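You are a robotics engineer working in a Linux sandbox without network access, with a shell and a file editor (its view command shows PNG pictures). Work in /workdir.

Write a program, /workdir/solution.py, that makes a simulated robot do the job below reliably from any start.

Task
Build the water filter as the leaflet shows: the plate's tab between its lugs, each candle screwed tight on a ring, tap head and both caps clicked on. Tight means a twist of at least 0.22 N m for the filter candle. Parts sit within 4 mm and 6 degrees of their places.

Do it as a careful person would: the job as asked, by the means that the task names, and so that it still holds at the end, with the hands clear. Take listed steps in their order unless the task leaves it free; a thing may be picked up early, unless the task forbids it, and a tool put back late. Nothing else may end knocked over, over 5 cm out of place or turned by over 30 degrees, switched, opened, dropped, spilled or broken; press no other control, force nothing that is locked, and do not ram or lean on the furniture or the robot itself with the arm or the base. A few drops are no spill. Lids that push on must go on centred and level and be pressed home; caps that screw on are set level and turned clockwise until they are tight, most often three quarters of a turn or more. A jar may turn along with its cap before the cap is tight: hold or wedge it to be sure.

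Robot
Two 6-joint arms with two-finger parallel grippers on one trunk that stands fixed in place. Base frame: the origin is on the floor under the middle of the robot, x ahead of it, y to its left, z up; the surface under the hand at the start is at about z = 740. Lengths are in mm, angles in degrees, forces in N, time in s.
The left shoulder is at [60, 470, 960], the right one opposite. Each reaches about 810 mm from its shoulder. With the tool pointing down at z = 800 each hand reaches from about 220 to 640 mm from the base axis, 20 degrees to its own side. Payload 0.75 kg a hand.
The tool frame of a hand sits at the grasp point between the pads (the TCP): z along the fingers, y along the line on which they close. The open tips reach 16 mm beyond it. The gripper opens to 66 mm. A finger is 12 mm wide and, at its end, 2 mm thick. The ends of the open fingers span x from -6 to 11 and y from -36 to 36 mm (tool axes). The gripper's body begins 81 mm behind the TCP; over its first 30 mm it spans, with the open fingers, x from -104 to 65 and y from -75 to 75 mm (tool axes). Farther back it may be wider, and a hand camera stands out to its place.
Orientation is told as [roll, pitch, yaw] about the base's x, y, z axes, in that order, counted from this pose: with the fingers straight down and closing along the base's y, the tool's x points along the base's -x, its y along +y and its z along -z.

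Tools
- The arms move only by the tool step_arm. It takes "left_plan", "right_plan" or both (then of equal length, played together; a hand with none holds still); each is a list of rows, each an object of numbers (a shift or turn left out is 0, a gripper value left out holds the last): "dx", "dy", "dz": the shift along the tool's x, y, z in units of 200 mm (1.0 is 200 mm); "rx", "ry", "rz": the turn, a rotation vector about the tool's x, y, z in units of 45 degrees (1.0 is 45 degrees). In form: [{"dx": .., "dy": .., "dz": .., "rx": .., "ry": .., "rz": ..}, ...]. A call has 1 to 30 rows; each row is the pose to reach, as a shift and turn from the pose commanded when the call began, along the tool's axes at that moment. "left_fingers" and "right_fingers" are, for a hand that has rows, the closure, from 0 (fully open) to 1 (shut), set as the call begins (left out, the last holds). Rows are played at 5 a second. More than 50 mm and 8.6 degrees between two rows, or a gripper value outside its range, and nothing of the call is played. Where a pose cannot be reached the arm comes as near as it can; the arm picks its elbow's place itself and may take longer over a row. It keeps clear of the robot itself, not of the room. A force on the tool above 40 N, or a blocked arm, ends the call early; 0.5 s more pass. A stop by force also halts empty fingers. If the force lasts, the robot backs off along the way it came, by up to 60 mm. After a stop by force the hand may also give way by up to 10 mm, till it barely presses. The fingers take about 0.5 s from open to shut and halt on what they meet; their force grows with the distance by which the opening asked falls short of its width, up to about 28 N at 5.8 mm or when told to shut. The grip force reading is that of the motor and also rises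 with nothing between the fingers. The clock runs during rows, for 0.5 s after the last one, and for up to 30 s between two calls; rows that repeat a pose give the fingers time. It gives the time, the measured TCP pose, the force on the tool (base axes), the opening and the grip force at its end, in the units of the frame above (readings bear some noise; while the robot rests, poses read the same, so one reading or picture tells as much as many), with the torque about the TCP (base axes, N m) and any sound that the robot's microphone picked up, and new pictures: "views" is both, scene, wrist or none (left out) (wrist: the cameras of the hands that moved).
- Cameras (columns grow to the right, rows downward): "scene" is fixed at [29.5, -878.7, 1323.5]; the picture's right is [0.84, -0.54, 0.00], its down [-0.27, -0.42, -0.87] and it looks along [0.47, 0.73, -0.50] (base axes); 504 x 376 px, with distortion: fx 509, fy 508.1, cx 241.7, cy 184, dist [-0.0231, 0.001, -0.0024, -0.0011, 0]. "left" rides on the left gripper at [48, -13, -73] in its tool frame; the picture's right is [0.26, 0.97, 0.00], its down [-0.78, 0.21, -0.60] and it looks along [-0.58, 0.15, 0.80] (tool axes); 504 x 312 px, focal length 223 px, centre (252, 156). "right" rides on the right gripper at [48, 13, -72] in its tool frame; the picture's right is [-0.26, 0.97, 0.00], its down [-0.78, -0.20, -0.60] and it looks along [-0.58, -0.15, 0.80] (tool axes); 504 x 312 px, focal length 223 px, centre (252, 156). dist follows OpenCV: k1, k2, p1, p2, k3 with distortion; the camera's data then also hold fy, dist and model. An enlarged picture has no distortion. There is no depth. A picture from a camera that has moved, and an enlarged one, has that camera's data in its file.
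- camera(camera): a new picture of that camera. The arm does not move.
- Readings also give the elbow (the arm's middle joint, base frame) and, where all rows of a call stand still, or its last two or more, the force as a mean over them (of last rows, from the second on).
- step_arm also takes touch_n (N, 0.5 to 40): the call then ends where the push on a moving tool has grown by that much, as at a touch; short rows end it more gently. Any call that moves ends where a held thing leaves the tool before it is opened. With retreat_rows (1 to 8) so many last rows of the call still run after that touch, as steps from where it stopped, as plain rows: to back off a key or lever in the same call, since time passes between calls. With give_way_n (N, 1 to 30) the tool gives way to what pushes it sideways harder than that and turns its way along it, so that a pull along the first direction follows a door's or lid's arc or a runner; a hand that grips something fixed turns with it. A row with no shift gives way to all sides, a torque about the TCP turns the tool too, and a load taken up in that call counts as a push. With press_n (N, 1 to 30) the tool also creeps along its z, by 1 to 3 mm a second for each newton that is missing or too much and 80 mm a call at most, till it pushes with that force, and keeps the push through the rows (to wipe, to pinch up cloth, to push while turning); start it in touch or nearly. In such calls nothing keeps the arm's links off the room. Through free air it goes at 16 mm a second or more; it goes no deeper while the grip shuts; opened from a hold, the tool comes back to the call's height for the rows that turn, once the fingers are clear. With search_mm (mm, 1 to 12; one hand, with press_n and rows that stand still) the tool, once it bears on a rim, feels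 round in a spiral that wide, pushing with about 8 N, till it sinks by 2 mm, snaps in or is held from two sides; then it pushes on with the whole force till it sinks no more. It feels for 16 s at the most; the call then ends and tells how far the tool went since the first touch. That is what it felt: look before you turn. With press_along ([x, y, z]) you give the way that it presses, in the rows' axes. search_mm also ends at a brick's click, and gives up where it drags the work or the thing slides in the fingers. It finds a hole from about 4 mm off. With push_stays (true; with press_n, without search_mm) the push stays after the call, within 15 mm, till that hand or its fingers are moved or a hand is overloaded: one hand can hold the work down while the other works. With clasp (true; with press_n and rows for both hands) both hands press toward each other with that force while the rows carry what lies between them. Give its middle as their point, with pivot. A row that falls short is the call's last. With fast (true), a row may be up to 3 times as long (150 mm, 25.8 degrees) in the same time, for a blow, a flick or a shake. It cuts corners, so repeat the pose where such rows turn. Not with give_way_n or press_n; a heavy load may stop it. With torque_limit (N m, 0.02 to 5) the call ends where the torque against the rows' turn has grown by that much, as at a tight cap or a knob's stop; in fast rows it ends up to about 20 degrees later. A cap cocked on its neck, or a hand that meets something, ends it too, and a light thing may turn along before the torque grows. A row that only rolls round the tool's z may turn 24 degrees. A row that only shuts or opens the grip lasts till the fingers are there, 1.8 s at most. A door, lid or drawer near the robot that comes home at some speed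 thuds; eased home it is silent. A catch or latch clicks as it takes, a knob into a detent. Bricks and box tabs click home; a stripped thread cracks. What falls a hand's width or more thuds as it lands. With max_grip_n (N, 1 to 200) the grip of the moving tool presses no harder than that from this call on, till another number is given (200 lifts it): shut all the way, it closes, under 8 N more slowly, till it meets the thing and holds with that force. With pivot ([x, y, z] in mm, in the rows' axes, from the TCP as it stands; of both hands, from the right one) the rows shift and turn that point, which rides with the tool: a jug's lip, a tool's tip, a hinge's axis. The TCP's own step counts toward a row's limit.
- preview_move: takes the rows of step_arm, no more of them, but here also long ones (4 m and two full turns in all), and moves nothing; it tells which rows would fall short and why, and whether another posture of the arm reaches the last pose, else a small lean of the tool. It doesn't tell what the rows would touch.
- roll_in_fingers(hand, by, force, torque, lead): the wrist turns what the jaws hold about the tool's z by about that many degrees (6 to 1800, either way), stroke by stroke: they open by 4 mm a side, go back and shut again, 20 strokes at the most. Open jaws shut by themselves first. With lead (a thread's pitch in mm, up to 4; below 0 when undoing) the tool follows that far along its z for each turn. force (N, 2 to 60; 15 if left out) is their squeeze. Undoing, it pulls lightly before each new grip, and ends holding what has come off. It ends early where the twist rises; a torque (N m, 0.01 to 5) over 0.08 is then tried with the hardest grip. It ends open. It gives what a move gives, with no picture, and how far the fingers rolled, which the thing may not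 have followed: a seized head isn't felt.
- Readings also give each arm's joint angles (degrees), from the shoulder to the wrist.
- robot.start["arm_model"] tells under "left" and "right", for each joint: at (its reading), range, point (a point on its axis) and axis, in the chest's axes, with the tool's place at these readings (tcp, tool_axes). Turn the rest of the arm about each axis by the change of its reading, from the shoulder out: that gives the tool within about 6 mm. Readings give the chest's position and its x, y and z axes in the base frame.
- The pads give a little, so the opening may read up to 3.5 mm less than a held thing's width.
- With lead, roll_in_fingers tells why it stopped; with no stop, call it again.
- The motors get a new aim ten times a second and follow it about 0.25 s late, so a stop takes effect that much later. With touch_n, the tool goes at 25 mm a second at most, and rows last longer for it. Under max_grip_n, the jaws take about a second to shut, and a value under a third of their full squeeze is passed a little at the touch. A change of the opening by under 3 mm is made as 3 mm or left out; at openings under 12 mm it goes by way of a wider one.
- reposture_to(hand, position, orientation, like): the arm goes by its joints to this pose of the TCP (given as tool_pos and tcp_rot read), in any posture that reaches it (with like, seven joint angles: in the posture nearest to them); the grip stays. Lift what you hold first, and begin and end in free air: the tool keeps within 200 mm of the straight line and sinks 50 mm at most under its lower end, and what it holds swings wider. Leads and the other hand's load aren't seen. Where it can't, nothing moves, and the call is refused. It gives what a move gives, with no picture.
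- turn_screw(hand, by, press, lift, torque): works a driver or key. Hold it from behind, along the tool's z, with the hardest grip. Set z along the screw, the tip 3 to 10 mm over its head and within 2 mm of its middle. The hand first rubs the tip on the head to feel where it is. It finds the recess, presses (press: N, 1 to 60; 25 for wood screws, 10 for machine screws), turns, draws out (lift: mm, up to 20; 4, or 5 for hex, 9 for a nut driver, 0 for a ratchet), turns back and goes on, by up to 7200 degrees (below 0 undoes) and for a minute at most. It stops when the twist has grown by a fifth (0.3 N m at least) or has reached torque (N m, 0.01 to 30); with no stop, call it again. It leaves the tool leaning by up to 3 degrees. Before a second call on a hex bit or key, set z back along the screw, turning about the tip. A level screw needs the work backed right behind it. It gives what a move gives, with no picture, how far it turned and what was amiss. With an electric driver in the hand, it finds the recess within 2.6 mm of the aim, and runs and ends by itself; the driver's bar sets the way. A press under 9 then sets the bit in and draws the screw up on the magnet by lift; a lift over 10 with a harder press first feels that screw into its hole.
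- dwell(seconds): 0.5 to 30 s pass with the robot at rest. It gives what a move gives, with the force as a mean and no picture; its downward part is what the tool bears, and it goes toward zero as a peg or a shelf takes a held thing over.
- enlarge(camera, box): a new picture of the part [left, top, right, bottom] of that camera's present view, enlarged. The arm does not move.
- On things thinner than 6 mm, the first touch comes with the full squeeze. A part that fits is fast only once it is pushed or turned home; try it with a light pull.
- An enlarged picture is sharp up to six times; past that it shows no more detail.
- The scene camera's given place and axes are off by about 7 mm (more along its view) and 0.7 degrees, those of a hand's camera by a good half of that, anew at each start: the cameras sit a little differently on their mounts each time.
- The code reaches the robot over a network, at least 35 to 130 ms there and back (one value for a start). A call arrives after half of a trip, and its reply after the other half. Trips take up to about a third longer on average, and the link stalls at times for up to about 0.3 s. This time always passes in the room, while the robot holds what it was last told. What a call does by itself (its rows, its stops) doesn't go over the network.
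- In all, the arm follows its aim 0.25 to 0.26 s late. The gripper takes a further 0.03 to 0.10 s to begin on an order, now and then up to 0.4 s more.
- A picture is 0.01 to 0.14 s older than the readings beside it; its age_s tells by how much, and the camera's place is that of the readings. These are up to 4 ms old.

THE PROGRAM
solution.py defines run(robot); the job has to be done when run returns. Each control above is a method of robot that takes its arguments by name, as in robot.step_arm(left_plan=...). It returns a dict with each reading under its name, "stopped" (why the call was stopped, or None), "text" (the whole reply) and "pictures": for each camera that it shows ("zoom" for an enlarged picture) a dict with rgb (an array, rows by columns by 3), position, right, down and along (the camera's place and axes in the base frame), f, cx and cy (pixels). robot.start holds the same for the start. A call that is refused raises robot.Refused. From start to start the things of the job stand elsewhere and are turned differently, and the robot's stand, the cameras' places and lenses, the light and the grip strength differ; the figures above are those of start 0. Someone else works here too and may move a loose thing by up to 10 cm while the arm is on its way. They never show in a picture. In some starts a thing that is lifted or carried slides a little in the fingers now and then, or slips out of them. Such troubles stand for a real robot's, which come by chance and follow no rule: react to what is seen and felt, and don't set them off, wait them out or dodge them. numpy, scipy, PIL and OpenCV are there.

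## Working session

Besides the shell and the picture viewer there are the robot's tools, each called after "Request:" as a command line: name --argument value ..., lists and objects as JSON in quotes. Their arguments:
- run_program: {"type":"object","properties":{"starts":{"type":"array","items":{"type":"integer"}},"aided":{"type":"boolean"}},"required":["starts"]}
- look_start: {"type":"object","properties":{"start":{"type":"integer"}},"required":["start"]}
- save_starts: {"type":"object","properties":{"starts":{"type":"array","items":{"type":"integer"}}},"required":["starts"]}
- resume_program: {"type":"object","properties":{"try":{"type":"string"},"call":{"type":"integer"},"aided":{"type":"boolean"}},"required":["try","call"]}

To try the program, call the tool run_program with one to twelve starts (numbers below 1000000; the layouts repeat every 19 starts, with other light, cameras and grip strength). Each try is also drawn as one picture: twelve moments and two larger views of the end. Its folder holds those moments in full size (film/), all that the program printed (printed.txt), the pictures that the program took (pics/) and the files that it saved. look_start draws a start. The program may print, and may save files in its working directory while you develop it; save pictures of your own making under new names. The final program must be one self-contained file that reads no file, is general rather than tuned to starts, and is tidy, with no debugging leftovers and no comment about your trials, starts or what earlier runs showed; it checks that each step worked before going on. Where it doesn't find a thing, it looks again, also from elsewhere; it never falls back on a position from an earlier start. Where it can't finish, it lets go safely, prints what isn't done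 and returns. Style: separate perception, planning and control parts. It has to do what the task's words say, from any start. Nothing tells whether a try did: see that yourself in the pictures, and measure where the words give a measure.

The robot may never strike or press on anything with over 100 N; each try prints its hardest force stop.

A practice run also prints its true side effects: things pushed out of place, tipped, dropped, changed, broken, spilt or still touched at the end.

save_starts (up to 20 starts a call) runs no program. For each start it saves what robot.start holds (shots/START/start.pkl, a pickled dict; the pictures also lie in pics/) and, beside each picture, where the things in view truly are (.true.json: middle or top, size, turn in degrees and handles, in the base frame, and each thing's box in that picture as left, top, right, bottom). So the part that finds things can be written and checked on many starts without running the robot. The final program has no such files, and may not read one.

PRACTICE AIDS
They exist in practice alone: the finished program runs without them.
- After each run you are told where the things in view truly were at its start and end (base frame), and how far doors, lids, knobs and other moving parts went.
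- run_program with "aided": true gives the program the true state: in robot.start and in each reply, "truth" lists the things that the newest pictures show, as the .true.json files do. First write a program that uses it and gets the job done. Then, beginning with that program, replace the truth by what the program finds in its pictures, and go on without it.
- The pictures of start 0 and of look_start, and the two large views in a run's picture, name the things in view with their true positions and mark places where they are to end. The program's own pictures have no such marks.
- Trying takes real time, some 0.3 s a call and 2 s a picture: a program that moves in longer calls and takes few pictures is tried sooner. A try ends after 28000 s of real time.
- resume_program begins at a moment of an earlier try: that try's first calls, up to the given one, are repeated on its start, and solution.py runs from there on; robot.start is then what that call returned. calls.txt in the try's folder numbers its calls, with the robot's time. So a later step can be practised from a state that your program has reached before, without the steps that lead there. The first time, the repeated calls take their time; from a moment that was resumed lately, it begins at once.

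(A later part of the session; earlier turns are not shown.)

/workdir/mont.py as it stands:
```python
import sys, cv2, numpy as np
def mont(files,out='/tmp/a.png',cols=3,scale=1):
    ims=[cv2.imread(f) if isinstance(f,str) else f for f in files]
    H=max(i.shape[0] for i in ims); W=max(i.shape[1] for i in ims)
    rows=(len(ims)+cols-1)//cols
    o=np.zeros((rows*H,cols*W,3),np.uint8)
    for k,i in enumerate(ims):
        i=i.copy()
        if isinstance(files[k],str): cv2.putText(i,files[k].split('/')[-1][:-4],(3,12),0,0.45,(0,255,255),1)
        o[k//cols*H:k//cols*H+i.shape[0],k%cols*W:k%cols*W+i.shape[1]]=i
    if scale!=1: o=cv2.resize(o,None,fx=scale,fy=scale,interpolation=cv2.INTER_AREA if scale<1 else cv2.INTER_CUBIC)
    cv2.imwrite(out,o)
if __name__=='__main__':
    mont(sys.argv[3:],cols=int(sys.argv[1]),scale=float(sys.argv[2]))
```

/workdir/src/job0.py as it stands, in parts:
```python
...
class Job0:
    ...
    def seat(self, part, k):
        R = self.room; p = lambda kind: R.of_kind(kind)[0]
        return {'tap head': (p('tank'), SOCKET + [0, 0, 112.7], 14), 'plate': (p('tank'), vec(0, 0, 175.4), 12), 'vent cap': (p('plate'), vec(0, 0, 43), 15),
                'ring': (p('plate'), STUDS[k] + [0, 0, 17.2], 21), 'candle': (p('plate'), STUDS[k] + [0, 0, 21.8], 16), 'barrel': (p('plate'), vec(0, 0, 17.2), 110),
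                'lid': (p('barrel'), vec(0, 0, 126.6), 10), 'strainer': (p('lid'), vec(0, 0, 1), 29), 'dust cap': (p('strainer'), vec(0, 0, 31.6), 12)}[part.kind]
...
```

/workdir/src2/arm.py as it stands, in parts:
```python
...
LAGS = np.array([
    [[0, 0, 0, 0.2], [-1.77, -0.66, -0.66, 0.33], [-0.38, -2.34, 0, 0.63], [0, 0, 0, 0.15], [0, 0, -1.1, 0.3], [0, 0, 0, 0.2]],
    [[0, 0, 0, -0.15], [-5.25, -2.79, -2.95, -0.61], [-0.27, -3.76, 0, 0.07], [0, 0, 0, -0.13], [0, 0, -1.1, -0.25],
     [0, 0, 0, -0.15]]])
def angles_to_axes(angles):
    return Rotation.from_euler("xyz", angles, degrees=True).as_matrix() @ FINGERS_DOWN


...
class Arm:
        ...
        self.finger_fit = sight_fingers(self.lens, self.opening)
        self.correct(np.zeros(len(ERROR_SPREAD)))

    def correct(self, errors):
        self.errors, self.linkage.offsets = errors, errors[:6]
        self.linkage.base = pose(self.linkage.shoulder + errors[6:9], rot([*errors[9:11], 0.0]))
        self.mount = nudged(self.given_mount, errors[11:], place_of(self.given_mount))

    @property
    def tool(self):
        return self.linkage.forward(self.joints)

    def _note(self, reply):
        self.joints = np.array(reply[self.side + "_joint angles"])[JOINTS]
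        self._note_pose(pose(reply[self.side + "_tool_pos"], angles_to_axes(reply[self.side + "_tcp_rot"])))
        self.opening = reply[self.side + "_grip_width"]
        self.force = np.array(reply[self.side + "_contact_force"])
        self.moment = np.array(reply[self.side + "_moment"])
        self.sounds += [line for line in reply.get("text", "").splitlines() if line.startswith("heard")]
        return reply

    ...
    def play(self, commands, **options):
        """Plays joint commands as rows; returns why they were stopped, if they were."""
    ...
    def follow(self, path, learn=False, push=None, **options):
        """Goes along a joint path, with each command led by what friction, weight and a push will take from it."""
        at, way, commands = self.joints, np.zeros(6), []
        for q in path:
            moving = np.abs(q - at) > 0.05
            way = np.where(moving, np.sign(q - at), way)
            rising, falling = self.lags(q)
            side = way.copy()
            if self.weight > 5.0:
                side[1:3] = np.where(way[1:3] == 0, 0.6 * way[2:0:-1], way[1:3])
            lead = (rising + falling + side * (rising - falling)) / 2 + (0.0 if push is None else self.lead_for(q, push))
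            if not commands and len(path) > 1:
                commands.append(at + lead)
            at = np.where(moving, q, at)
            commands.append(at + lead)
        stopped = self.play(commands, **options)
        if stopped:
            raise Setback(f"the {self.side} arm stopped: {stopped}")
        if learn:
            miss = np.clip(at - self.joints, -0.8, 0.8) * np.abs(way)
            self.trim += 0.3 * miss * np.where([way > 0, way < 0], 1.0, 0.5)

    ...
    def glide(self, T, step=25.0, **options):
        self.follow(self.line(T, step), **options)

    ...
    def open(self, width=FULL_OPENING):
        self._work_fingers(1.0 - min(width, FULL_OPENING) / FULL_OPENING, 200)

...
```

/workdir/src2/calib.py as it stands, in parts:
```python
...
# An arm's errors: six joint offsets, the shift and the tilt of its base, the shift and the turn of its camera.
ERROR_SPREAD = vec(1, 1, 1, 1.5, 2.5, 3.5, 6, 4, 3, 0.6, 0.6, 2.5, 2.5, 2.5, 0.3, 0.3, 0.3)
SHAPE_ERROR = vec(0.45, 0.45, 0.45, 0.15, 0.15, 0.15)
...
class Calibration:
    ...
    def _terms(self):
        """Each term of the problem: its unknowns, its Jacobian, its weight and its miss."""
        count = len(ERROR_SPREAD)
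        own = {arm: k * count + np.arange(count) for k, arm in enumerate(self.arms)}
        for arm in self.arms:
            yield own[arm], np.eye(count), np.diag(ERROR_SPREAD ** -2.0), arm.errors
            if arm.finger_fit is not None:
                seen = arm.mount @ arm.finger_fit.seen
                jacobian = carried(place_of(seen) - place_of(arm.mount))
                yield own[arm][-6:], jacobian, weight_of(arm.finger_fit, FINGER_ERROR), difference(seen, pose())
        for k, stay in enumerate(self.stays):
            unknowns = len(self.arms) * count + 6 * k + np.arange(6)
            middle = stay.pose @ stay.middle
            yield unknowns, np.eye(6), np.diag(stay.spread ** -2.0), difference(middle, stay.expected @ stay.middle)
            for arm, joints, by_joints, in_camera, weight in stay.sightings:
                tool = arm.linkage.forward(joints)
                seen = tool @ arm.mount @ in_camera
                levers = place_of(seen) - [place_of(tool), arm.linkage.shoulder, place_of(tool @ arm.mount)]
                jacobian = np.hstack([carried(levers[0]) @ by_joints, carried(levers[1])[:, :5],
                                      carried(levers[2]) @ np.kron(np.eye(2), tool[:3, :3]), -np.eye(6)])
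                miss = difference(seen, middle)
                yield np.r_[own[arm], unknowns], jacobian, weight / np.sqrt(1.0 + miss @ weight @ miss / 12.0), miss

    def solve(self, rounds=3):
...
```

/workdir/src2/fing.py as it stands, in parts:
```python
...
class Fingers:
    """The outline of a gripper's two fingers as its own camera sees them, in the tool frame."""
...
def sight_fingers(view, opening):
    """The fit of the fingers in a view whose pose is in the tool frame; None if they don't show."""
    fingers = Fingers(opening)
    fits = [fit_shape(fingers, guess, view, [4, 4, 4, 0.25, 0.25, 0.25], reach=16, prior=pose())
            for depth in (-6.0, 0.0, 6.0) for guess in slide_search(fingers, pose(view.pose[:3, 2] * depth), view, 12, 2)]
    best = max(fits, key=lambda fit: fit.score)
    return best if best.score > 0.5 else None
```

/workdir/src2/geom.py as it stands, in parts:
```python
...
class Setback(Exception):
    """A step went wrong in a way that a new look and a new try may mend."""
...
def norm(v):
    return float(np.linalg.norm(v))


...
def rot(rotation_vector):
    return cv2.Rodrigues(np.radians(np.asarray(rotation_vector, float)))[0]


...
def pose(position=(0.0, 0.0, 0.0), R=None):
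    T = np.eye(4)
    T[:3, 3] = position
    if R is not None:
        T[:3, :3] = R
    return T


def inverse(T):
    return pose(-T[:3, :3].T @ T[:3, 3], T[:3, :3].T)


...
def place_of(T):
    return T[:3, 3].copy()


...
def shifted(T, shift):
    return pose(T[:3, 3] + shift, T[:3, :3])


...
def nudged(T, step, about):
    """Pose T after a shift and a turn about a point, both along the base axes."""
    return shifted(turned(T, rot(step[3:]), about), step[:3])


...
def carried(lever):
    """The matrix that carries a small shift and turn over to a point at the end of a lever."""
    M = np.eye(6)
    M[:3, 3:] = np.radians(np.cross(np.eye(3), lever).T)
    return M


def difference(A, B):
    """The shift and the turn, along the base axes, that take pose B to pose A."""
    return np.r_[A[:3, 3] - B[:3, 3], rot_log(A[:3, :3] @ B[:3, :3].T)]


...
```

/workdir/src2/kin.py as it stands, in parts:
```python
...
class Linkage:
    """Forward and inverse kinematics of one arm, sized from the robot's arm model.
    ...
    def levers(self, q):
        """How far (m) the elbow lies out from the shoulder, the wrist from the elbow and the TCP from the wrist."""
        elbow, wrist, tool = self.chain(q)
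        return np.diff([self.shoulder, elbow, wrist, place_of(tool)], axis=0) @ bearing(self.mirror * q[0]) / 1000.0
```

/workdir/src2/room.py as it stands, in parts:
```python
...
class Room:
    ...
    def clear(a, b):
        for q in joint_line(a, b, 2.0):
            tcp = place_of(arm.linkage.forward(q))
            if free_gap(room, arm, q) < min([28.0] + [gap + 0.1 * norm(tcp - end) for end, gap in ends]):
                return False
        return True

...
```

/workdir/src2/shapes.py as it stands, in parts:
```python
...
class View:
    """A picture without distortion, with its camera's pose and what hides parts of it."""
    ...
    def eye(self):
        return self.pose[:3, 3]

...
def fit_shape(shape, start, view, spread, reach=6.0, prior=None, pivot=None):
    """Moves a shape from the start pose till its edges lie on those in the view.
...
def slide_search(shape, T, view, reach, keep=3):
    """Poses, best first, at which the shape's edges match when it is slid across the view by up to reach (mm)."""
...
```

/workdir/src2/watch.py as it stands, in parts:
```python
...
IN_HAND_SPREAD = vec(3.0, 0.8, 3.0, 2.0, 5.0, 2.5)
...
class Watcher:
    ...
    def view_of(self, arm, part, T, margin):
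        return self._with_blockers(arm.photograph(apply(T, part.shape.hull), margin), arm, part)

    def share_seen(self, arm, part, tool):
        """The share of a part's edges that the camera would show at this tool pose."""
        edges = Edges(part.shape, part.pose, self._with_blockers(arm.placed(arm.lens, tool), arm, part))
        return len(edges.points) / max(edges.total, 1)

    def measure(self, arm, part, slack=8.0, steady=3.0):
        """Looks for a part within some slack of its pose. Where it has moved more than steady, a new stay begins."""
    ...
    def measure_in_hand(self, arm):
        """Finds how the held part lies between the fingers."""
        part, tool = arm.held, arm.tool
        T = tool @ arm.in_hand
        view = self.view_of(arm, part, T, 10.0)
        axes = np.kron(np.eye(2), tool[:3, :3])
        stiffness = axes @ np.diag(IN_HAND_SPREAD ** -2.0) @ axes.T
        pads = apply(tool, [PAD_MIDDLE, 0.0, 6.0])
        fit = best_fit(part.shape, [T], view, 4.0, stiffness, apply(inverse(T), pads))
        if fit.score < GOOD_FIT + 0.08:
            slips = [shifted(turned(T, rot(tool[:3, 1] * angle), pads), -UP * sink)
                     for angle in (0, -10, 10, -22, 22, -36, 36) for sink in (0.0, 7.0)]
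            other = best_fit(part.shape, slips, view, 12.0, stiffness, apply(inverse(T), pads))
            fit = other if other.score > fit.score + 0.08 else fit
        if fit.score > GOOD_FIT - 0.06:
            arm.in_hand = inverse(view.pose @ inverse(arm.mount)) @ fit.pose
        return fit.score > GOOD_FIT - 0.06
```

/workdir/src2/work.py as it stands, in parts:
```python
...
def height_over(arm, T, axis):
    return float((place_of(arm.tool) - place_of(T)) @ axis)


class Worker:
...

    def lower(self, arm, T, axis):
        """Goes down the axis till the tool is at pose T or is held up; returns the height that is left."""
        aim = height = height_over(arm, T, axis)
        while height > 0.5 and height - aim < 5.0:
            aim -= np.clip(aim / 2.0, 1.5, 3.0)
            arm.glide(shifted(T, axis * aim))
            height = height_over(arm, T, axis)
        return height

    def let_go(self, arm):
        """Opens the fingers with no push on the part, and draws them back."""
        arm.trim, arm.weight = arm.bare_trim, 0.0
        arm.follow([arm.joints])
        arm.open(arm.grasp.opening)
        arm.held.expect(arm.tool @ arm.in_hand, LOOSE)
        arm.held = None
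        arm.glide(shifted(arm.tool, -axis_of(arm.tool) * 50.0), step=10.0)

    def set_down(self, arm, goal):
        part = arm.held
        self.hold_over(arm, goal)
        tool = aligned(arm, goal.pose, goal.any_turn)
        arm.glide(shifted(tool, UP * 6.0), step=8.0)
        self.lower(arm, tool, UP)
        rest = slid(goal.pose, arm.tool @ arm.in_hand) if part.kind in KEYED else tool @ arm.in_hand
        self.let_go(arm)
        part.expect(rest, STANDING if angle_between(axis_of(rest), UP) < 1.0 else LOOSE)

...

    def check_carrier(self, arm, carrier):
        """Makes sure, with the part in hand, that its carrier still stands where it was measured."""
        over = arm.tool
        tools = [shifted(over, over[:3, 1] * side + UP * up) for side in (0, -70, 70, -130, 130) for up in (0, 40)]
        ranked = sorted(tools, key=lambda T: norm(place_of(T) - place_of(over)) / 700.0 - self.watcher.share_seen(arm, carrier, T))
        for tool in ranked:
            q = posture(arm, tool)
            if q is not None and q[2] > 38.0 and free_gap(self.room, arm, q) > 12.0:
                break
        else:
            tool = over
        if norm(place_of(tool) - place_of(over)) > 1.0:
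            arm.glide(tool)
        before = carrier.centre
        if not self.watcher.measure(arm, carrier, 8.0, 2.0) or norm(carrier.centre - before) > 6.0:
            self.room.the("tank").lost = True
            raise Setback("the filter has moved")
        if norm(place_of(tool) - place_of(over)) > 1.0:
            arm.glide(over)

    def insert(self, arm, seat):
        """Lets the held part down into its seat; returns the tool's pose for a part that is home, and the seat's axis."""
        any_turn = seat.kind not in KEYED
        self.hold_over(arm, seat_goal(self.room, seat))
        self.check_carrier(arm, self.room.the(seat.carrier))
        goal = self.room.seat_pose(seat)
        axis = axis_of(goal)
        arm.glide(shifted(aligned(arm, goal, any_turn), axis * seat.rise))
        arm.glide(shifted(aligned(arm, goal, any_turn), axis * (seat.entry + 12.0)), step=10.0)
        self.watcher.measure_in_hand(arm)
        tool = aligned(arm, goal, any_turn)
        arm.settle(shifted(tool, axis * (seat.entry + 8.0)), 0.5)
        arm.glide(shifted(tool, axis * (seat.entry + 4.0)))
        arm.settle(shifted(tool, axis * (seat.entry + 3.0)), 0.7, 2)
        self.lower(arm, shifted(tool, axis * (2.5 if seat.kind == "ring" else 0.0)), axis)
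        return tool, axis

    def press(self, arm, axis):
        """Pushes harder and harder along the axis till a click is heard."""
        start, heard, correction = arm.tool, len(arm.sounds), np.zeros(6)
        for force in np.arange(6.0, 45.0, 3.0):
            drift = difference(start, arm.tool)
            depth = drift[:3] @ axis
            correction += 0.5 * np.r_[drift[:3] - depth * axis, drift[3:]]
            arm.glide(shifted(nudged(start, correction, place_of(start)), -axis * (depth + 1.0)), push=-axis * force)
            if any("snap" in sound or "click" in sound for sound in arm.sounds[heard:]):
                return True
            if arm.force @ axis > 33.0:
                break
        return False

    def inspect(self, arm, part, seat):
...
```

Request:
run_program --starts '[13]' --aided true

```text
start 13: the program crashed; ended at 316 s after 173 calls; force stops 0; side effects: wfilter plate is still touched; picture: runs/027_start13/film.png
truly, at the start (base frame, mm): filter tank middle [468.0, -68.0, 848.0], turned -91.0 degrees; candle plate middle [511.0, 136.0, 780.0], turned -91.0 degrees; sealing ring middle [379.0, -182.0, 762.0], turned -91.0 degrees; sealing ring middle [378.0, -252.0, 762.0], turned -91.0 degrees; sealing ring middle [377.0, -322.0, 762.0], turned -91.0 degrees; filter barrel middle [531.0, -261.0, 819.0], turned -87.0 degrees; filter lid middle [362.0, 264.0, 766.0], turned -91.0 degrees; strainer cup middle [499.0, 323.0, 773.0], turned -55.0 degrees; filter candle middle [550.0, -440.0, 803.0], turned -91.0 degrees; filter candle middle [455.0, -438.0, 803.0], turned -91.0 degrees; filter candle middle [360.0, -437.0, 803.0], turned -91.0 degrees; dust cap middle [325.0, 119.0, 760.0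], turned -91.0 degrees; tap head middle [328.0, 29.0, 766.0], turned -91.0 degrees; vent cap middle [289.0, -221.0, 761.0], turned 57.0 degrees; black work board middle [436.0, -68.0, 754.0], turned -91.0 degrees
truly, at the end (base frame, mm): filter tank middle [386.0, -652.0, 837.0], turned 170.0 degrees; candle plate middle [380.0, -683.0, 980.0], turned 171.0 degrees; sealing ring middle [379.0, -182.0, 762.0], turned -91.0 degrees; sealing ring middle [378.0, -252.0, 762.0], turned -91.0 degrees; sealing ring middle [377.0, -322.0, 762.0], turned -91.0 degrees; filter barrel middle [531.0, -261.0, 819.0], turned -87.0 degrees; filter lid middle [362.0, 264.0, 766.0], turned -91.0 degrees; strainer cup middle [499.0, 323.0, 773.0], turned -55.0 degrees; filter candle middle [550.0, -440.0, 803.0], turned -91.0 degrees; filter candle middle [360.0, -437.0, 803.0], turned -91.0 degrees; dust cap middle [325.0, 119.0, 760.0], turned -91.0 degrees; tap head middle [401.0, -564.0, 868.0], turned 112.0 degrees; vent cap middle [289.0, -221.0, 761.0], turned 57.0 degrees
ush 21
click False ['heard: snap']
left -0.3146395961842736
  m34 tap head 0.54/0.95 d [ 1.  -0.8  0.3  0.  -0.5  0. ]
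  m35 tank 0.57/0.62 d [ 0.2  0.5 -0.2 -0.   0.1 -0.2]
  m36 tap head 0.71/0.83 d [ 0.4  2.  -0.6  0.5 -0.   0. ]
  m37 tank 0.56/0.54 d [ 0.6 -0.2 -0.7  0.1  0.1  0.4]
SEATED tap head [0.0 -1.0 0.5 lean 0.5 yaw -59.4]
  truth [('tank', [386.0, -652.0, 837.0], [740.0, 933.0], 0), ('tap head', [401.0, -564.0, 868.0], [854.0, 882.0], 0)]
== step 3 call 139 t 11.0
transfer left 7.8 ('top', 27.0, 20) False
  m38 plate 0.73/0.61 d [-0.3  0.  -0.1  0.  -0.   0.2]
  m39 hand plate 0.61/0.17 d [ 0.4 -0.1 -0.2 -0.4 -0.5  0.2]
  m40 hand plate 0.59/0.17 d [ 0.5  0.4 -0.3  0.   0.  -0.2]
    g z 803.7 miss [ 1.6  0.6  1.2  0.1 -0.3  0.2] F [-11.1  22.7   0.9] 
    g z 802.3 miss [ 1.  -1.7  2.3 -0.4 -0.6 -0. ] F [ 2.5 -5.4  3.5] 
    g z 801.3 miss [ 1.5 -1.2  2.8 -0.5 -0.3 -0.2] F [-4.2  6.8  1.1] 
    g z 800.3 miss [ 1.3 -1.1  3.3 -0.4 -0.2 -0. ] F [ 1.2 -1.3  3.1] 
    g z 797.4 miss [ 0.7 -0.5  1.9 -0.5 -0.3 -0. ] F [ 3.4 -5.6  2.8] 
transfer right 0.3 ('top', 27.0, 0) True
  m41 plate 0.77/0.69 d [ 0.   1.  -0.3  0.1  0.1 -0. ]
    g z 793.3 miss [-0.9 -1.1 -2.  -0.2  0.1  0.1] F [ -9.8 -13.9   2. ] 
    g z 796.0 miss [ 0.1  0.6  0.7 -0.1  0.1 -0. ] F [-2.9 -4.2 -5.9] 
  m42 hand plate 0.78/0.26 d [ 0.6  1.8 -0.1  0.2  0.3 -0.2]
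  m43 hand plate 0.65/0.26 d [ 0.7 -0.2 -0.8  0.   0.1 -0. ]
  m44 tank 0.00/0.00 d [0. 0. 0. 0. 0. 0.]
Traceback (most recent call last):
  File "solution.py", line 15, in run
    step()
    ~~~~^^
  File "/workdir/src2/exp1.py", line 74, in <lambda>
    return [s.calibrate,s.move_tank]+[lambda seat=seat:s.install(seat) for seat in LEAFLET[:7]]+[lambda:None]
                                                       ~~~~~~~~~^^^^^^
  File "/workdir/src2/exp1.py", line 64, in install
    arm=s.right; part=s.fetch(seat); tool,axis=s.insert(arm,seat)
                                               ~~~~~~~~^^^^^^^^^^
  File "/workdir/src2/work.py", line 164, in insert
    self.check_carrier(arm, self.room.the(seat.carrier))
    ~~~~~~~~~~~~~~~~~~^^^^^^^^^^^^^^^^^^^^^^^^^^^^^^^^^^
  File "/workdir/src2/work.py", line 156, in check_carrier
    raise Setback("the filter has moved")
geom.Setback: the filter has moved
```

```bash
cd /workdir/runs/027_start13; awk '/== step 2/,/== step 3/' printed.txt | cut -c1-140; grep -n "heard" replies.txt; grep "^\[" printed.txt; python3 ../../mont.py 3 0.62 m042plat.png m043plat.png m044tank.png
```

```text
== step 2 call 87 t 8.0
transfer right 15.9 ('top', 13.5, 10) True
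  m29 tap head 0.64/1.00 d [ 0.2  1.2 -1.2  0.1 -0.1  0. ]
    g z 830.2 miss [-0.1  0.1 -1.8 -0.2 -0.   0.2] F [ -9.4 -15.6   0.7] 
    g z 782.8 miss [ 0.1  0.6  0.1  0.1 -0.1 -0.2] F [ 0.5 -0.5 -1.9] 
  m30 hand tap head 0.61/0.65 d [ 0.1  1.2 -0.1  0.7 -0.1  0. ]
  m31 hand tap head 0.59/0.65 d [ 0.3 -0.8 -1.   0.2  0.2  0.1]
    g z 920.6 miss [-1.3  0.8  0.6  0.1  0.4  0.1] F [-13.7   1.4  -1.6] 
  m32 tank 0.59/0.55 d [ 1.   0.1 -0.4  0.1  0.   0.1]
    g z 920.0 miss [-1.2  1.3  0.   0.1  0.   0.2] F [14. -2.  0.] 
    g z 921.1 miss [-1.6  2.  -0.  -0.1 -0.   0. ] F [-13.4   0.7  -3.2] 
  m33 hand tap head 0.59/0.66 d [ 0.3 -0.9 -0.3  0.1 -0.2  0.1]
    g z 904.8 miss [-1.2  0.5  0.6  0.   0.  -0. ] F [-12.4   1.4  -1.1] 
    g z 904.5 miss [-0.7  0.7  0.3  0.   0.   0.1] F [-12.5   1.5   0.6] 
    g z 904.7 miss [-0.3  0.6  0.4  0.  -0.   0.1] F [-11.6   2.3   0.4] 
    g z 904.6 miss [ 0.7  0.1  0.3 -0.  -0.3  0.1] F [-3.2  1.8  2.3] 
    g z 903.7 miss [-0.8  0.3 -0.5  0.   0.2  0. ] F [-13.    2.5  -2.1] 
    g z 898.1 miss [-2.   0.9 -2.2  0.1 -0.1  0.2] F [ 3.7 -2.1  5.7] 
    g z 898.3 miss [-1.1  0.4 -1.   0.1  0.   0.2] F [-12.4   1.1  -1.8] 
    g z 898.5 miss [-0.8  0.3 -0.8  0.1  0.   0.2] F [-11.1   2.2  -2. ] 
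    g z 893.9 miss [-1.1 -0.2 -1.6 -0.2 -0.   0.1] F [ 2.9 -1.6  6.8] 
    g z 892.9 miss [-0.4 -0.4  0.4  0.   0.   0.2] F [-11.6   1.7   3.8] 
    g z 890.7 miss [ 0.2 -0.1  1.3 -0.3 -0.4  0. ] F [ 4.1 -0.6  9.5] 
    g z 889.0 miss [ 0.3 -0.2  2.6  0.1 -0.4  0.2] F [-7.6  2.7  9.8] 
    g z 887.5 miss [ 0.1 -0.4  2.6 -0.3 -0.6  0.2] F [ 3.1 -0.3 15. ] 
    g z 887.4 miss [ 0.3 -0.4  4.1  0.1 -0.3  0.3] F [-14.6   3.2   6.4] 
    g z 884.9 miss [ 0.3 -0.1  3.  -0.4 -0.6  0.2] F [ 2.4 -0.7 14.5] 
    g z 884.0 miss [ 0.4 -0.1  3.7 -0.1 -0.2  0.3] F [-14.3   4.6   7. ] 
    g z 883.2 miss [ 0.5 -0.4  4.3 -0.2 -0.5  0.2] F [ 5.2 -0.1 19.9] 
    g z 883.2 miss [-0.   0.   1.  -0.  -0.2 -0.1] F [ 5.3  0.2 23. ] push 6
    g z 883.2 miss [-0.1  0.   1.  -0.  -0.2 -0. ] F [-9.3  2.3 14.5] push 9
    g z 883.3 miss [-0.2  0.1  1.1 -0.1 -0.1  0.1] F [-7.1  0.9 17.6] push 12
    g z 883.2 miss [-0.1  0.1  0.9 -0.2 -0.1  0.2] F [-9.   2.4 22. ] push 15
    g z 883.2 miss [-0.1  0.1  1.  -0.  -0.   0.2] F [-6.   2.5 25.8] push 18
    g z 883.0 miss [ 0.1  0.1  0.8  0.  -0.1  0.1] F [-2.1  1.8 33.9] push 21
click False ['heard: snap']
left -0.3146395961842736
  m34 tap head 0.54/0.95 d [ 1.  -0.8  0.3  0.  -0.5  0. ]
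  m35 tank 0.57/0.62 d [ 0.2  0.5 -0.2 -0.   0.1 -0.2]
  m36 tap head 0.71/0.83 d [ 0.4  2.  -0.6  0.5 -0.   0. ]
  m37 tank 0.56/0.54 d [ 0.6 -0.2 -0.7  0.1  0.1  0.4]
SEATED tap head [0.0 -1.0 0.5 lean 0.5 yaw -59.4]
  truth [('tank', [386.0, -652.0, 837.0], [740.0, 933.0], 0), ('tap head', [401.0, -564.0, 868.0], [854.0, 882.0], 0)]
== step 3 call 139 t 11.0
1859:heard: snap
[-0.   0.4  0.2  0.1 -2.   1.  -0.8  0.  -0.  -0.1 -0.4  3.2  0.8 -2.4 -0.  -0.1 -0. ]
[-0.3 -0.2  0.2  0.1  0.9  0.1  1.6 -0.6  1.   0.2  0.1 -9.7  2.   9.4  0.3 -0.6  0.1]
[383.2 -688.8 739.5 lean 0.1 yaw 80.8] [ 0.2  0.4  0.2  0.1 -2.   1.  -2.   0.3 -0.1 -0.1 -0.5  3.1  0.8 -2.5 -0.  -0.1 -0. ]
```

View /tmp/a.png

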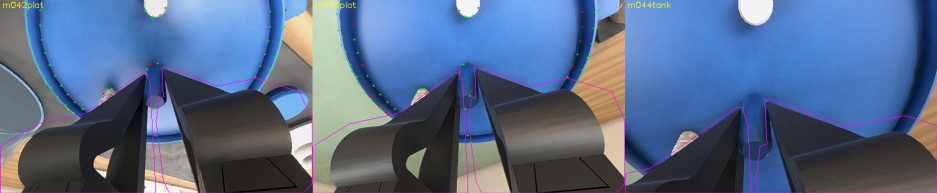

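```bash
cd /workdir; cat > lagfit.py <<'EOF'
import sys; sys.path[:0]=['/workdir/src2']
from arm import *; from dev import *
np.set_printoptions(precision=2,suppress=True,linewidth=200)
st=pickle.load(open('/workdir/shots/13/start.pkl','rb'))
L={s:Linkage(st['arm_model'][s],np.array(st['chest position'])) for s in ('left','right')}
def load(run):
    out=[]; f=open(f'/workdir/runs/{run}/moves.pkl','rb')
    while True:
        try: out.append(pickle.load(f))
        except EOFError: return out
if __name__=='__main__':
  M=[dict(m,run=r) for r in sys.argv[1:] for m in load(r) if m['known'] and not m['stopped'] and m['held'] in (None,'ring','tap head','vent cap','dust cap') and abs(m['F'][2])<14]
  for j in range(6):
    for sgn in (1,-1):
        X=[];y=[];big=[]
        for m in M:
            dq=(m['q']-m['before'])[j]; last=(m['cmd']-m['prev'])[j] if m['prev'] is not None else dq
            if dq*sgn>.1 and last*sgn>.05:
                X.append(np.r_[L[m['side']].levers(m['q']),1]); y.append((m['cmd']-m['q'])[j]); big.append(abs(last)>1)
        X=np.array(X);y=np.array(y);big=np.array(big); c=np.linalg.solve(X.T@X+np.diag([.02,.02,.02,0]),X.T@y); now=X@LAGS[0 if sgn>0 else 1,j]-y
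        print(j,sgn,len(y),c,'res %.2f'%np.std(X@c-y),'now mean %.2f sd %.2f'%(now.mean(),now.std()),'big-small %.2f'%((y-X@c)[big].mean()-(y-X@c)[~big].mean()))
EOF
python3 lagfit.py 024_start13 027_start13; python3 - <<'EOF'
import sys; sys.path[:0]=['/workdir/src2']
from arm import *; from dev import *
out=[]
for s in range(19):
    st=pickle.load(open(f'/workdir/shots/{s}/start.pkl','rb'))
    for side in ('left','right'):
        v=View(st['pictures'][side]); v.pose=inverse(pose(st[side+'_tool_pos'],angles_to_axes(st[side+'_tcp_rot'])))@v.pose
        F=Fingers(st[side+'_grip_width']); Rc=v.pose[:3,:3]; K=np.zeros((6,6)); K[:3,:3]=Rc@np.diag(1/np.array([3,3,8.])**2)@Rc.T; K[3:,3:]=np.eye(3)/.25**2
        fits=[fit_shape(F,g,v,K,reach=16,prior=pose()) for d in (-15,-9,-3,3,9,15) for g in slide_search(F,pose(v.pose[:3,2]*d),v,12,2)]
        b=max(fits,key=lambda f:f.score); o=sight_fingers(v,st[side+'_grip_width'])
        out.append(np.r_[Rc.T@b.pose[:3,3],b.score,o.score if o else 0])
out=np.array(out); np.set_printoptions(precision=2); print(out.std(0),out.mean(0),out.min(0),out.max(0)); print(out[:,2].round(0)); print(out[:,3]-out[:,4])
EOF
```

```text
0 1 84 [ 0.29  0.31 -0.04  0.05] res 0.15 now mean 0.04 sd 0.15 big-small 0.09
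0 -1 92 [ 0.08 -0.71  0.67 -0.03] res 0.17 now mean 0.05 sd 0.18 big-small -0.15
1 1 150 [-1.72 -0.44 -0.96  0.23] res 0.27 now mean 0.04 sd 0.27 big-small 0.10
1 -1 114 [-4.99 -1.52 -1.47 -0.99] res 0.29 now mean -0.05 sd 0.30 big-small -0.17
2 1 175 [ 0.1  -1.4   1.44  0.38] res 0.22 now mean -0.09 sd 0.23 big-small 0.08
2 -1 108 [ 0.11 -1.09  0.1  -0.62] res 0.29 now mean -0.09 sd 0.29 big-small -0.14
3 1 92 [-0.06  0.5  -0.13 -0.02] res 0.19 now mean 0.05 sd 0.19 big-small 0.17
3 -1 111 [ 0.15  1.97 -0.01 -0.67] res 0.27 now mean -0.01 sd 0.28 big-small -0.36
4 1 105 [-0.06  0.44 -0.93  0.09] res 0.25 now mean 0.09 sd 0.26 big-small 0.13
4 -1 196 [ 0.62  1.31 -1.58 -0.64] res 0.21 now mean -0.02 sd 0.22 big-small -0.11
5 1 123 [-0.25 -0.41  0.29  0.27] res 0.31 now mean 0.06 sd 0.31 big-small 0.20
5 -1 115 [ 0.03 -2.57  0.31  0.47] res 0.28 now mean 0.07 sd 0.29 big-small -0.15
[2.45 2.53 4.99 0.04 0.03] [-0.21  0.29 -0.27  0.85  0.85] [ -4.53  -3.66 -13.34   0.77   0.77] [ 5.68  7.34 10.9   0.91  0.91]
[ -1.  -6.   1.  -5.   9.  -9.  -2.  -1.   3.   0.   1.   2.  -5.  -4.   5.  -1.   4.   3.  -4.  11.  -7.   2.   3.  -1.   5.   8. -13.   5.  -2.  -3.  -3.  -2.  -7.   5.   0.  -2.   3.  -2.]
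[-0.    0.    0.    0.   -0.    0.   -0.   -0.   -0.    0.   -0.    0.    0.    0.   -0.    0.    0.    0.   -0.    0.01  0.01  0.   -0.    0.   -0.   -0.01  0.   -0.   -0.    0.    0.    0.   -0.01
 -0.    0.   -0.    0.   -0.  ]
```

```bash
cd /workdir/src2; python3 - <<'EOF'
s=open('calib.py').read()
s=s.replace("2.5, 2.5, 2.5, 0.3, 0.3, 0.3)","2.5, 2.5, 5.5, 0.3, 0.3, 0.3)")
s=s.replace("jacobian = carried(place_of(seen) - place_of(arm.mount))\n","jacobian = carried(place_of(seen) - place_of(arm.mount)) @ along(arm.mount)\n")
s=s.replace("carried(levers[2]) @ np.kron(np.eye(2), tool[:3, :3])","carried(levers[2]) @ along(tool @ arm.mount)")
open('calib.py','w').write(s)
s=open('geom.py').read()
s=s.replace('''def difference(A, B):''','''def along(T):
    """The matrix that takes a small shift and turn from the axes of a pose to those of the base."""
    return np.kron(np.eye(2), T[:3, :3])


def stiffness_along(T, spread):
    """The information matrix, along the base axes, of a spread that is given along the axes of a pose."""
    return along(T) @ np.diag(np.asarray(spread, float) ** -2.0) @ along(T).T


def difference(A, B):''')
open('geom.py','w').write(s)
s=open('fing.py').read()
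s=s.replace('''    fits = [fit_shape(fingers, guess, view, [4, 4, 4, 0.25, 0.25, 0.25], reach=16, prior=pose())
            for depth in (-6.0, 0.0, 6.0) for guess''','''    stiffness = stiffness_along(view.pose, [3.0, 3.0, 8.0, 0.25, 0.25, 0.25])
    fits = [fit_shape(fingers, guess, view, stiffness, reach=16, prior=pose())
            for depth in (-14.0, -7.0, 0.0, 7.0, 14.0) for guess''')
open('fing.py','w').write(s)
s=open('arm.py').read()
s=s.replace("self.mount = nudged(self.given_mount, errors[11:], place_of(self.given_mount))","self.mount = self.given_mount @ pose(errors[11:14], rot(errors[14:]))")
s=s.replace("stopped = self.play(commands, **options)","stopped = self.play(commands + commands[-1:], **options)")
open('arm.py','w').write(s)
s=open('watch.py').read()
s=s.replace('''        axes = np.kron(np.eye(2), tool[:3, :3])
        stiffness = axes @ np.diag(IN_HAND_SPREAD ** -2.0) @ axes.T
''','''        stiffness = stiffness_along(tool, IN_HAND_SPREAD)
''')
s=s.replace('''        part, tool = arm.held, arm.tool
        T = tool @ arm.in_hand
        view = self.view_of(arm, part, T, 10.0)
''','''        part = arm.held
        view = self.view_of(arm, part, arm.tool @ arm.in_hand, 10.0)
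        tool = arm.tool
        T = tool @ arm.in_hand
''').replace("inverse(view.pose @ inverse(arm.mount)) @ fit.pose","inverse(tool) @ fit.pose")
open('watch.py','w').write(s)
s=open('work.py').read()
old=s[s.index('    def lower('):s.index('    def let_go')]
s=s.replace(old,'''    def lower(self, arm, T, axis, beyond=7.0):
        """Goes down the axis, past pose T if need be, till the tool is held up; returns its height over T then."""
        aim = height = height_over(arm, T, axis)
        free = max(arm.force @ axis, 0.0)
        while height - aim < (2.5 if arm.force @ axis > free + 9.0 else 5.0):
            if height < -beyond:
                raise Setback(f"nothing is under the {arm.held.kind}")
            aim -= 2.5
            arm.glide(shifted(T, axis * aim))
            height = height_over(arm, T, axis)
        return height

''')
old=s[s.index('    def check_carrier'):s.index('    def insert')]
s=s.replace(old,'''    def check_carrier(self, arm, carrier):
        """Makes sure that the carrier still stands where it was measured, unless the held part hides it."""
        before = carrier.centre
        if self.watcher.share_seen(arm, carrier, arm.tool) > 0.15:
            if not self.watcher.measure(arm, carrier, 8.0, 2.0) or norm(carrier.centre - before) > 6.0:
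                self.room.the("tank").lost = True
                raise Setback("the filter has moved")

''')
s=s.replace('''        self.lower(arm, shifted(tool, axis * (2.5 if seat.kind == "ring" else 0.0)), axis)
''','''        arm.sounds.clear()
        self.lower(arm, tool, axis)
''')
s=s.replace('''        start, heard, correction = arm.tool, len(arm.sounds), np.zeros(6)
        for force in np.arange(6.0, 45.0, 3.0):
''','''        start, correction = arm.tool, np.zeros(6)
        for force in np.arange(9.0, 45.0, 3.0):
            if arm.clicked or arm.force @ axis > 33.0:
                break
''')
s=s.replace('''            if any("snap" in sound or "click" in sound for sound in arm.sounds[heard:]):
                return True
            if arm.force @ axis > 33.0:
                break
        return False
''','''        return arm.clicked
''')
open('work.py','w').write(s)
s=open('arm.py').read()
s=s.replace('''    def _note(self, reply):''','''    @property
    def clicked(self):
        return any("snap" in sound or "click" in sound for sound in self.sounds)

    def _note(self, reply):''')
open('arm.py','w').write(s)
EOF
cd ..; python3 -c "import solution"
```

```text
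(no output)
```

Request:
run_program --starts '[13]' --aided true

```text
start 13: the program ran to its end; ended at 665 s after 394 calls; force stops 0; side effects: wfilter candle2 is still touched; picture: runs/028_start13/film.png
truly, at the start (base frame, mm): filter tank middle [468.0, -68.0, 848.0], turned -91.0 degrees; candle plate middle [511.0, 136.0, 780.0], turned -91.0 degrees; sealing ring middle [379.0, -182.0, 762.0], turned -91.0 degrees; sealing ring middle [378.0, -252.0, 762.0], turned -91.0 degrees; sealing ring middle [377.0, -322.0, 762.0], turned -91.0 degrees; filter barrel middle [531.0, -261.0, 819.0], turned -87.0 degrees; filter lid middle [362.0, 264.0, 766.0], turned -91.0 degrees; strainer cup middle [499.0, 323.0, 773.0], turned -55.0 degrees; filter candle middle [550.0, -440.0, 803.0], turned -91.0 degrees; filter candle middle [455.0, -438.0, 803.0], turned -91.0 degrees; filter candle middle [360.0, -437.0, 803.0], turned -91.0 degrees; dust cap middle [325.0, 119.0, 760.0], turned -91.0 degrees; tap head middle [328.0, 29.0, 766.0], turned -91.0 degrees; vent cap middle [289.0, -221.0, 761.0], turned 57.0 degrees; black work board middle [436.0, -68.0, 754.0], turned -91.0 degrees
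truly, at the end (base frame, mm): filter tank middle [386.0, -666.0, 836.0], turned 155.0 degrees; candle plate middle [376.0, -692.0, 944.0], turned 155.0 degrees; sealing ring middle [418.0, -697.0, 935.0], turned 123.0 degrees; filter barrel middle [531.0, -261.0, 819.0], turned -87.0 degrees; filter lid middle [358.0, 233.0, 766.0], turned -91.0 degrees; strainer cup middle [499.0, 323.0, 773.0], turned -55.0 degrees; filter candle middle [550.0, -440.0, 803.0], turned -91.0 degrees; filter candle middle [455.0, -438.0, 803.0], turned -91.0 degrees; filter candle middle [346.0, -663.0, 995.0], turned -130.0 degrees; dust cap middle [325.0, 119.0, 760.0], turned -91.0 degrees; tap head middle [424.0, -585.0, 868.0], turned 96.0 degrees
.1 miss [-0.4  0.2  1.1 -0.2 -0.3  0.1] F [ 2.6 -1.2  5.2] 
    g z 964.2 miss [-0.3  0.1  1.7 -0.  -0.1  0.1] F [-5.2  3.4  0.5] 
    g z 961.3 miss [-0.2 -0.   1.3 -0.1 -0.3  0.1] F [ 3.8 -1.5  5.5] 
    g z 958.6 miss [-0.9  0.3  1.1 -0.1 -0.3  0.1] F [ 3.9 -2.   6.4] 
    g z 956.5 miss [ 0.6 -0.6  1.6 -0.2 -0.5  0.1] F [-8.3  5.   0.2] 
    g z 953.2 miss [-0.8 -0.3  0.7 -0.1 -0.2 -0.2] F [ 3.  -0.6  6.1] 
    g z 949.8 miss [-1.2 -0.  -0.2 -0.1 -0.2 -0.1] F [ 4.4 -3.2  5.6] 
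    g z 949.6 miss [ 0.3 -1.   2.1 -0.1 -0.2  0. ] F [-0.9 -1.   2.4] 
    g z 948.7 miss [ 0.3 -1.1  3.7 -0.3 -0.5  0. ] F [ 1.5 -3.  10. ] 
left 0.17631763999193753
  m81 ring 0.69/0.87 d [ 1.   1.8 -1.3 -0.6  0.   0. ]
  m82 plate 0.64/0.72 d [-0.3  1.6  0.2  0.1  0.1 -0.9]
  m83 ring 0.64/0.87 d [ 0.7  0.9  0.7  0.7 -0.2 -0. ]
  m84 plate 0.65/0.36 d [ 0.1  0.3 -0.1  0.1 -0.  -0.2]
SEATED ring [-0.3 -1.1 -0.8 lean 0.1 yaw -28.9]
  truth [('plate', [375.0, -691.0, 945.0], [916.0, 973.0], 0), ('ring', [418.0, -696.0, 936.0], [933.0, 938.0], 0), ('ring', [352.0, -741.0, 936.0], [933.0, 938.0], 0), ('ring', [346.0, -662.0, 936.0], [933.0, 938.0], 0)]
== step 8 call 369 t 47.0
transfer right 0.3 ('top', 62.0, 0) True
  m85 candle 0.81/1.00 d [-0.3 -0.2  0.7 -0.   0.  -0. ]
    g z 830.9 miss [-0.9  0.   0.1 -0.  -0.   0. ] F [-10.7  -0.9   2.8] 
    g z 831.0 miss [-0.5  0.   0.2 -0.  -0.   0. ] F [-10.1  -1.2   0.8] 
  m86 hand candle 0.73/0.82 d [-0.  -0.3 -0.1  0.   0.1 -0.2]
  m87 hand candle 0.68/0.81 d [ 0.   0.1 -0.2  0.1  0.  -0. ]
  m88 plate 0.64/0.35 d [-0.1 -0.   0.2 -0.1 -0.1 -0.1]
    g z 1056.7 miss [ 0.5 -1.  -0.2  0.1  0.  -0.1] F [12.4 -9.1  3.9] 
  m89 hand candle 0.73/0.82 d [ 0.  -0.   0.1 -0.1 -0.   0. ]
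    g z 1040.4 miss [ 0.6 -0.6  0.6 -0.2 -0.2  0. ] F [11.3 -8.   4.9] 
    g z 1040.5 miss [-0.1 -0.3  0.7 -0.  -0.1  0. ] F [ 5.2 -3.2  1.5] 
    g z 1034.8 miss [ 0.5 -0.8 -1.  -0.1 -0.2 -0.1] F [-3.4  3.  -0.6] 
    g z 1034.1 miss [ 0.2 -0.1 -0.7  0.1  0.1  0. ] F [-6.4  3.7 -8.5] 
    g z 1033.0 miss [ 0.9 -0.5  1.4 -0.  -0.1  0.1] F [11.6 -7.7  4.5] 
    g z 1029.1 miss [ 0.4 -0.3  0.  -0.  -0.1 -0.2] F [ 6.9 -4.5  4.4] 
    g z 1028.6 miss [ 0.3 -0.5  2.   0.  -0.2  0.3] F [ 4.  -2.4  3.7] 
    g z 1025.1 miss [ 0.5 -1.1  1.  -0.1  0.  -0.1] F [ 1.1 -1.3  5.4] 
    g z 1023.0 miss [ 0.6 -0.8  1.4 -0.  -0.1 -0.1] F [ 7.1 -4.5  0.9] 
    g z 1022.1 miss [ 0.1 -0.8  3.1 -0.2 -0.2 -0.1] F [ 6.1 -5.4 13.3] 
left 6.324149826709872
== step 9 call 394 t 48.0
```

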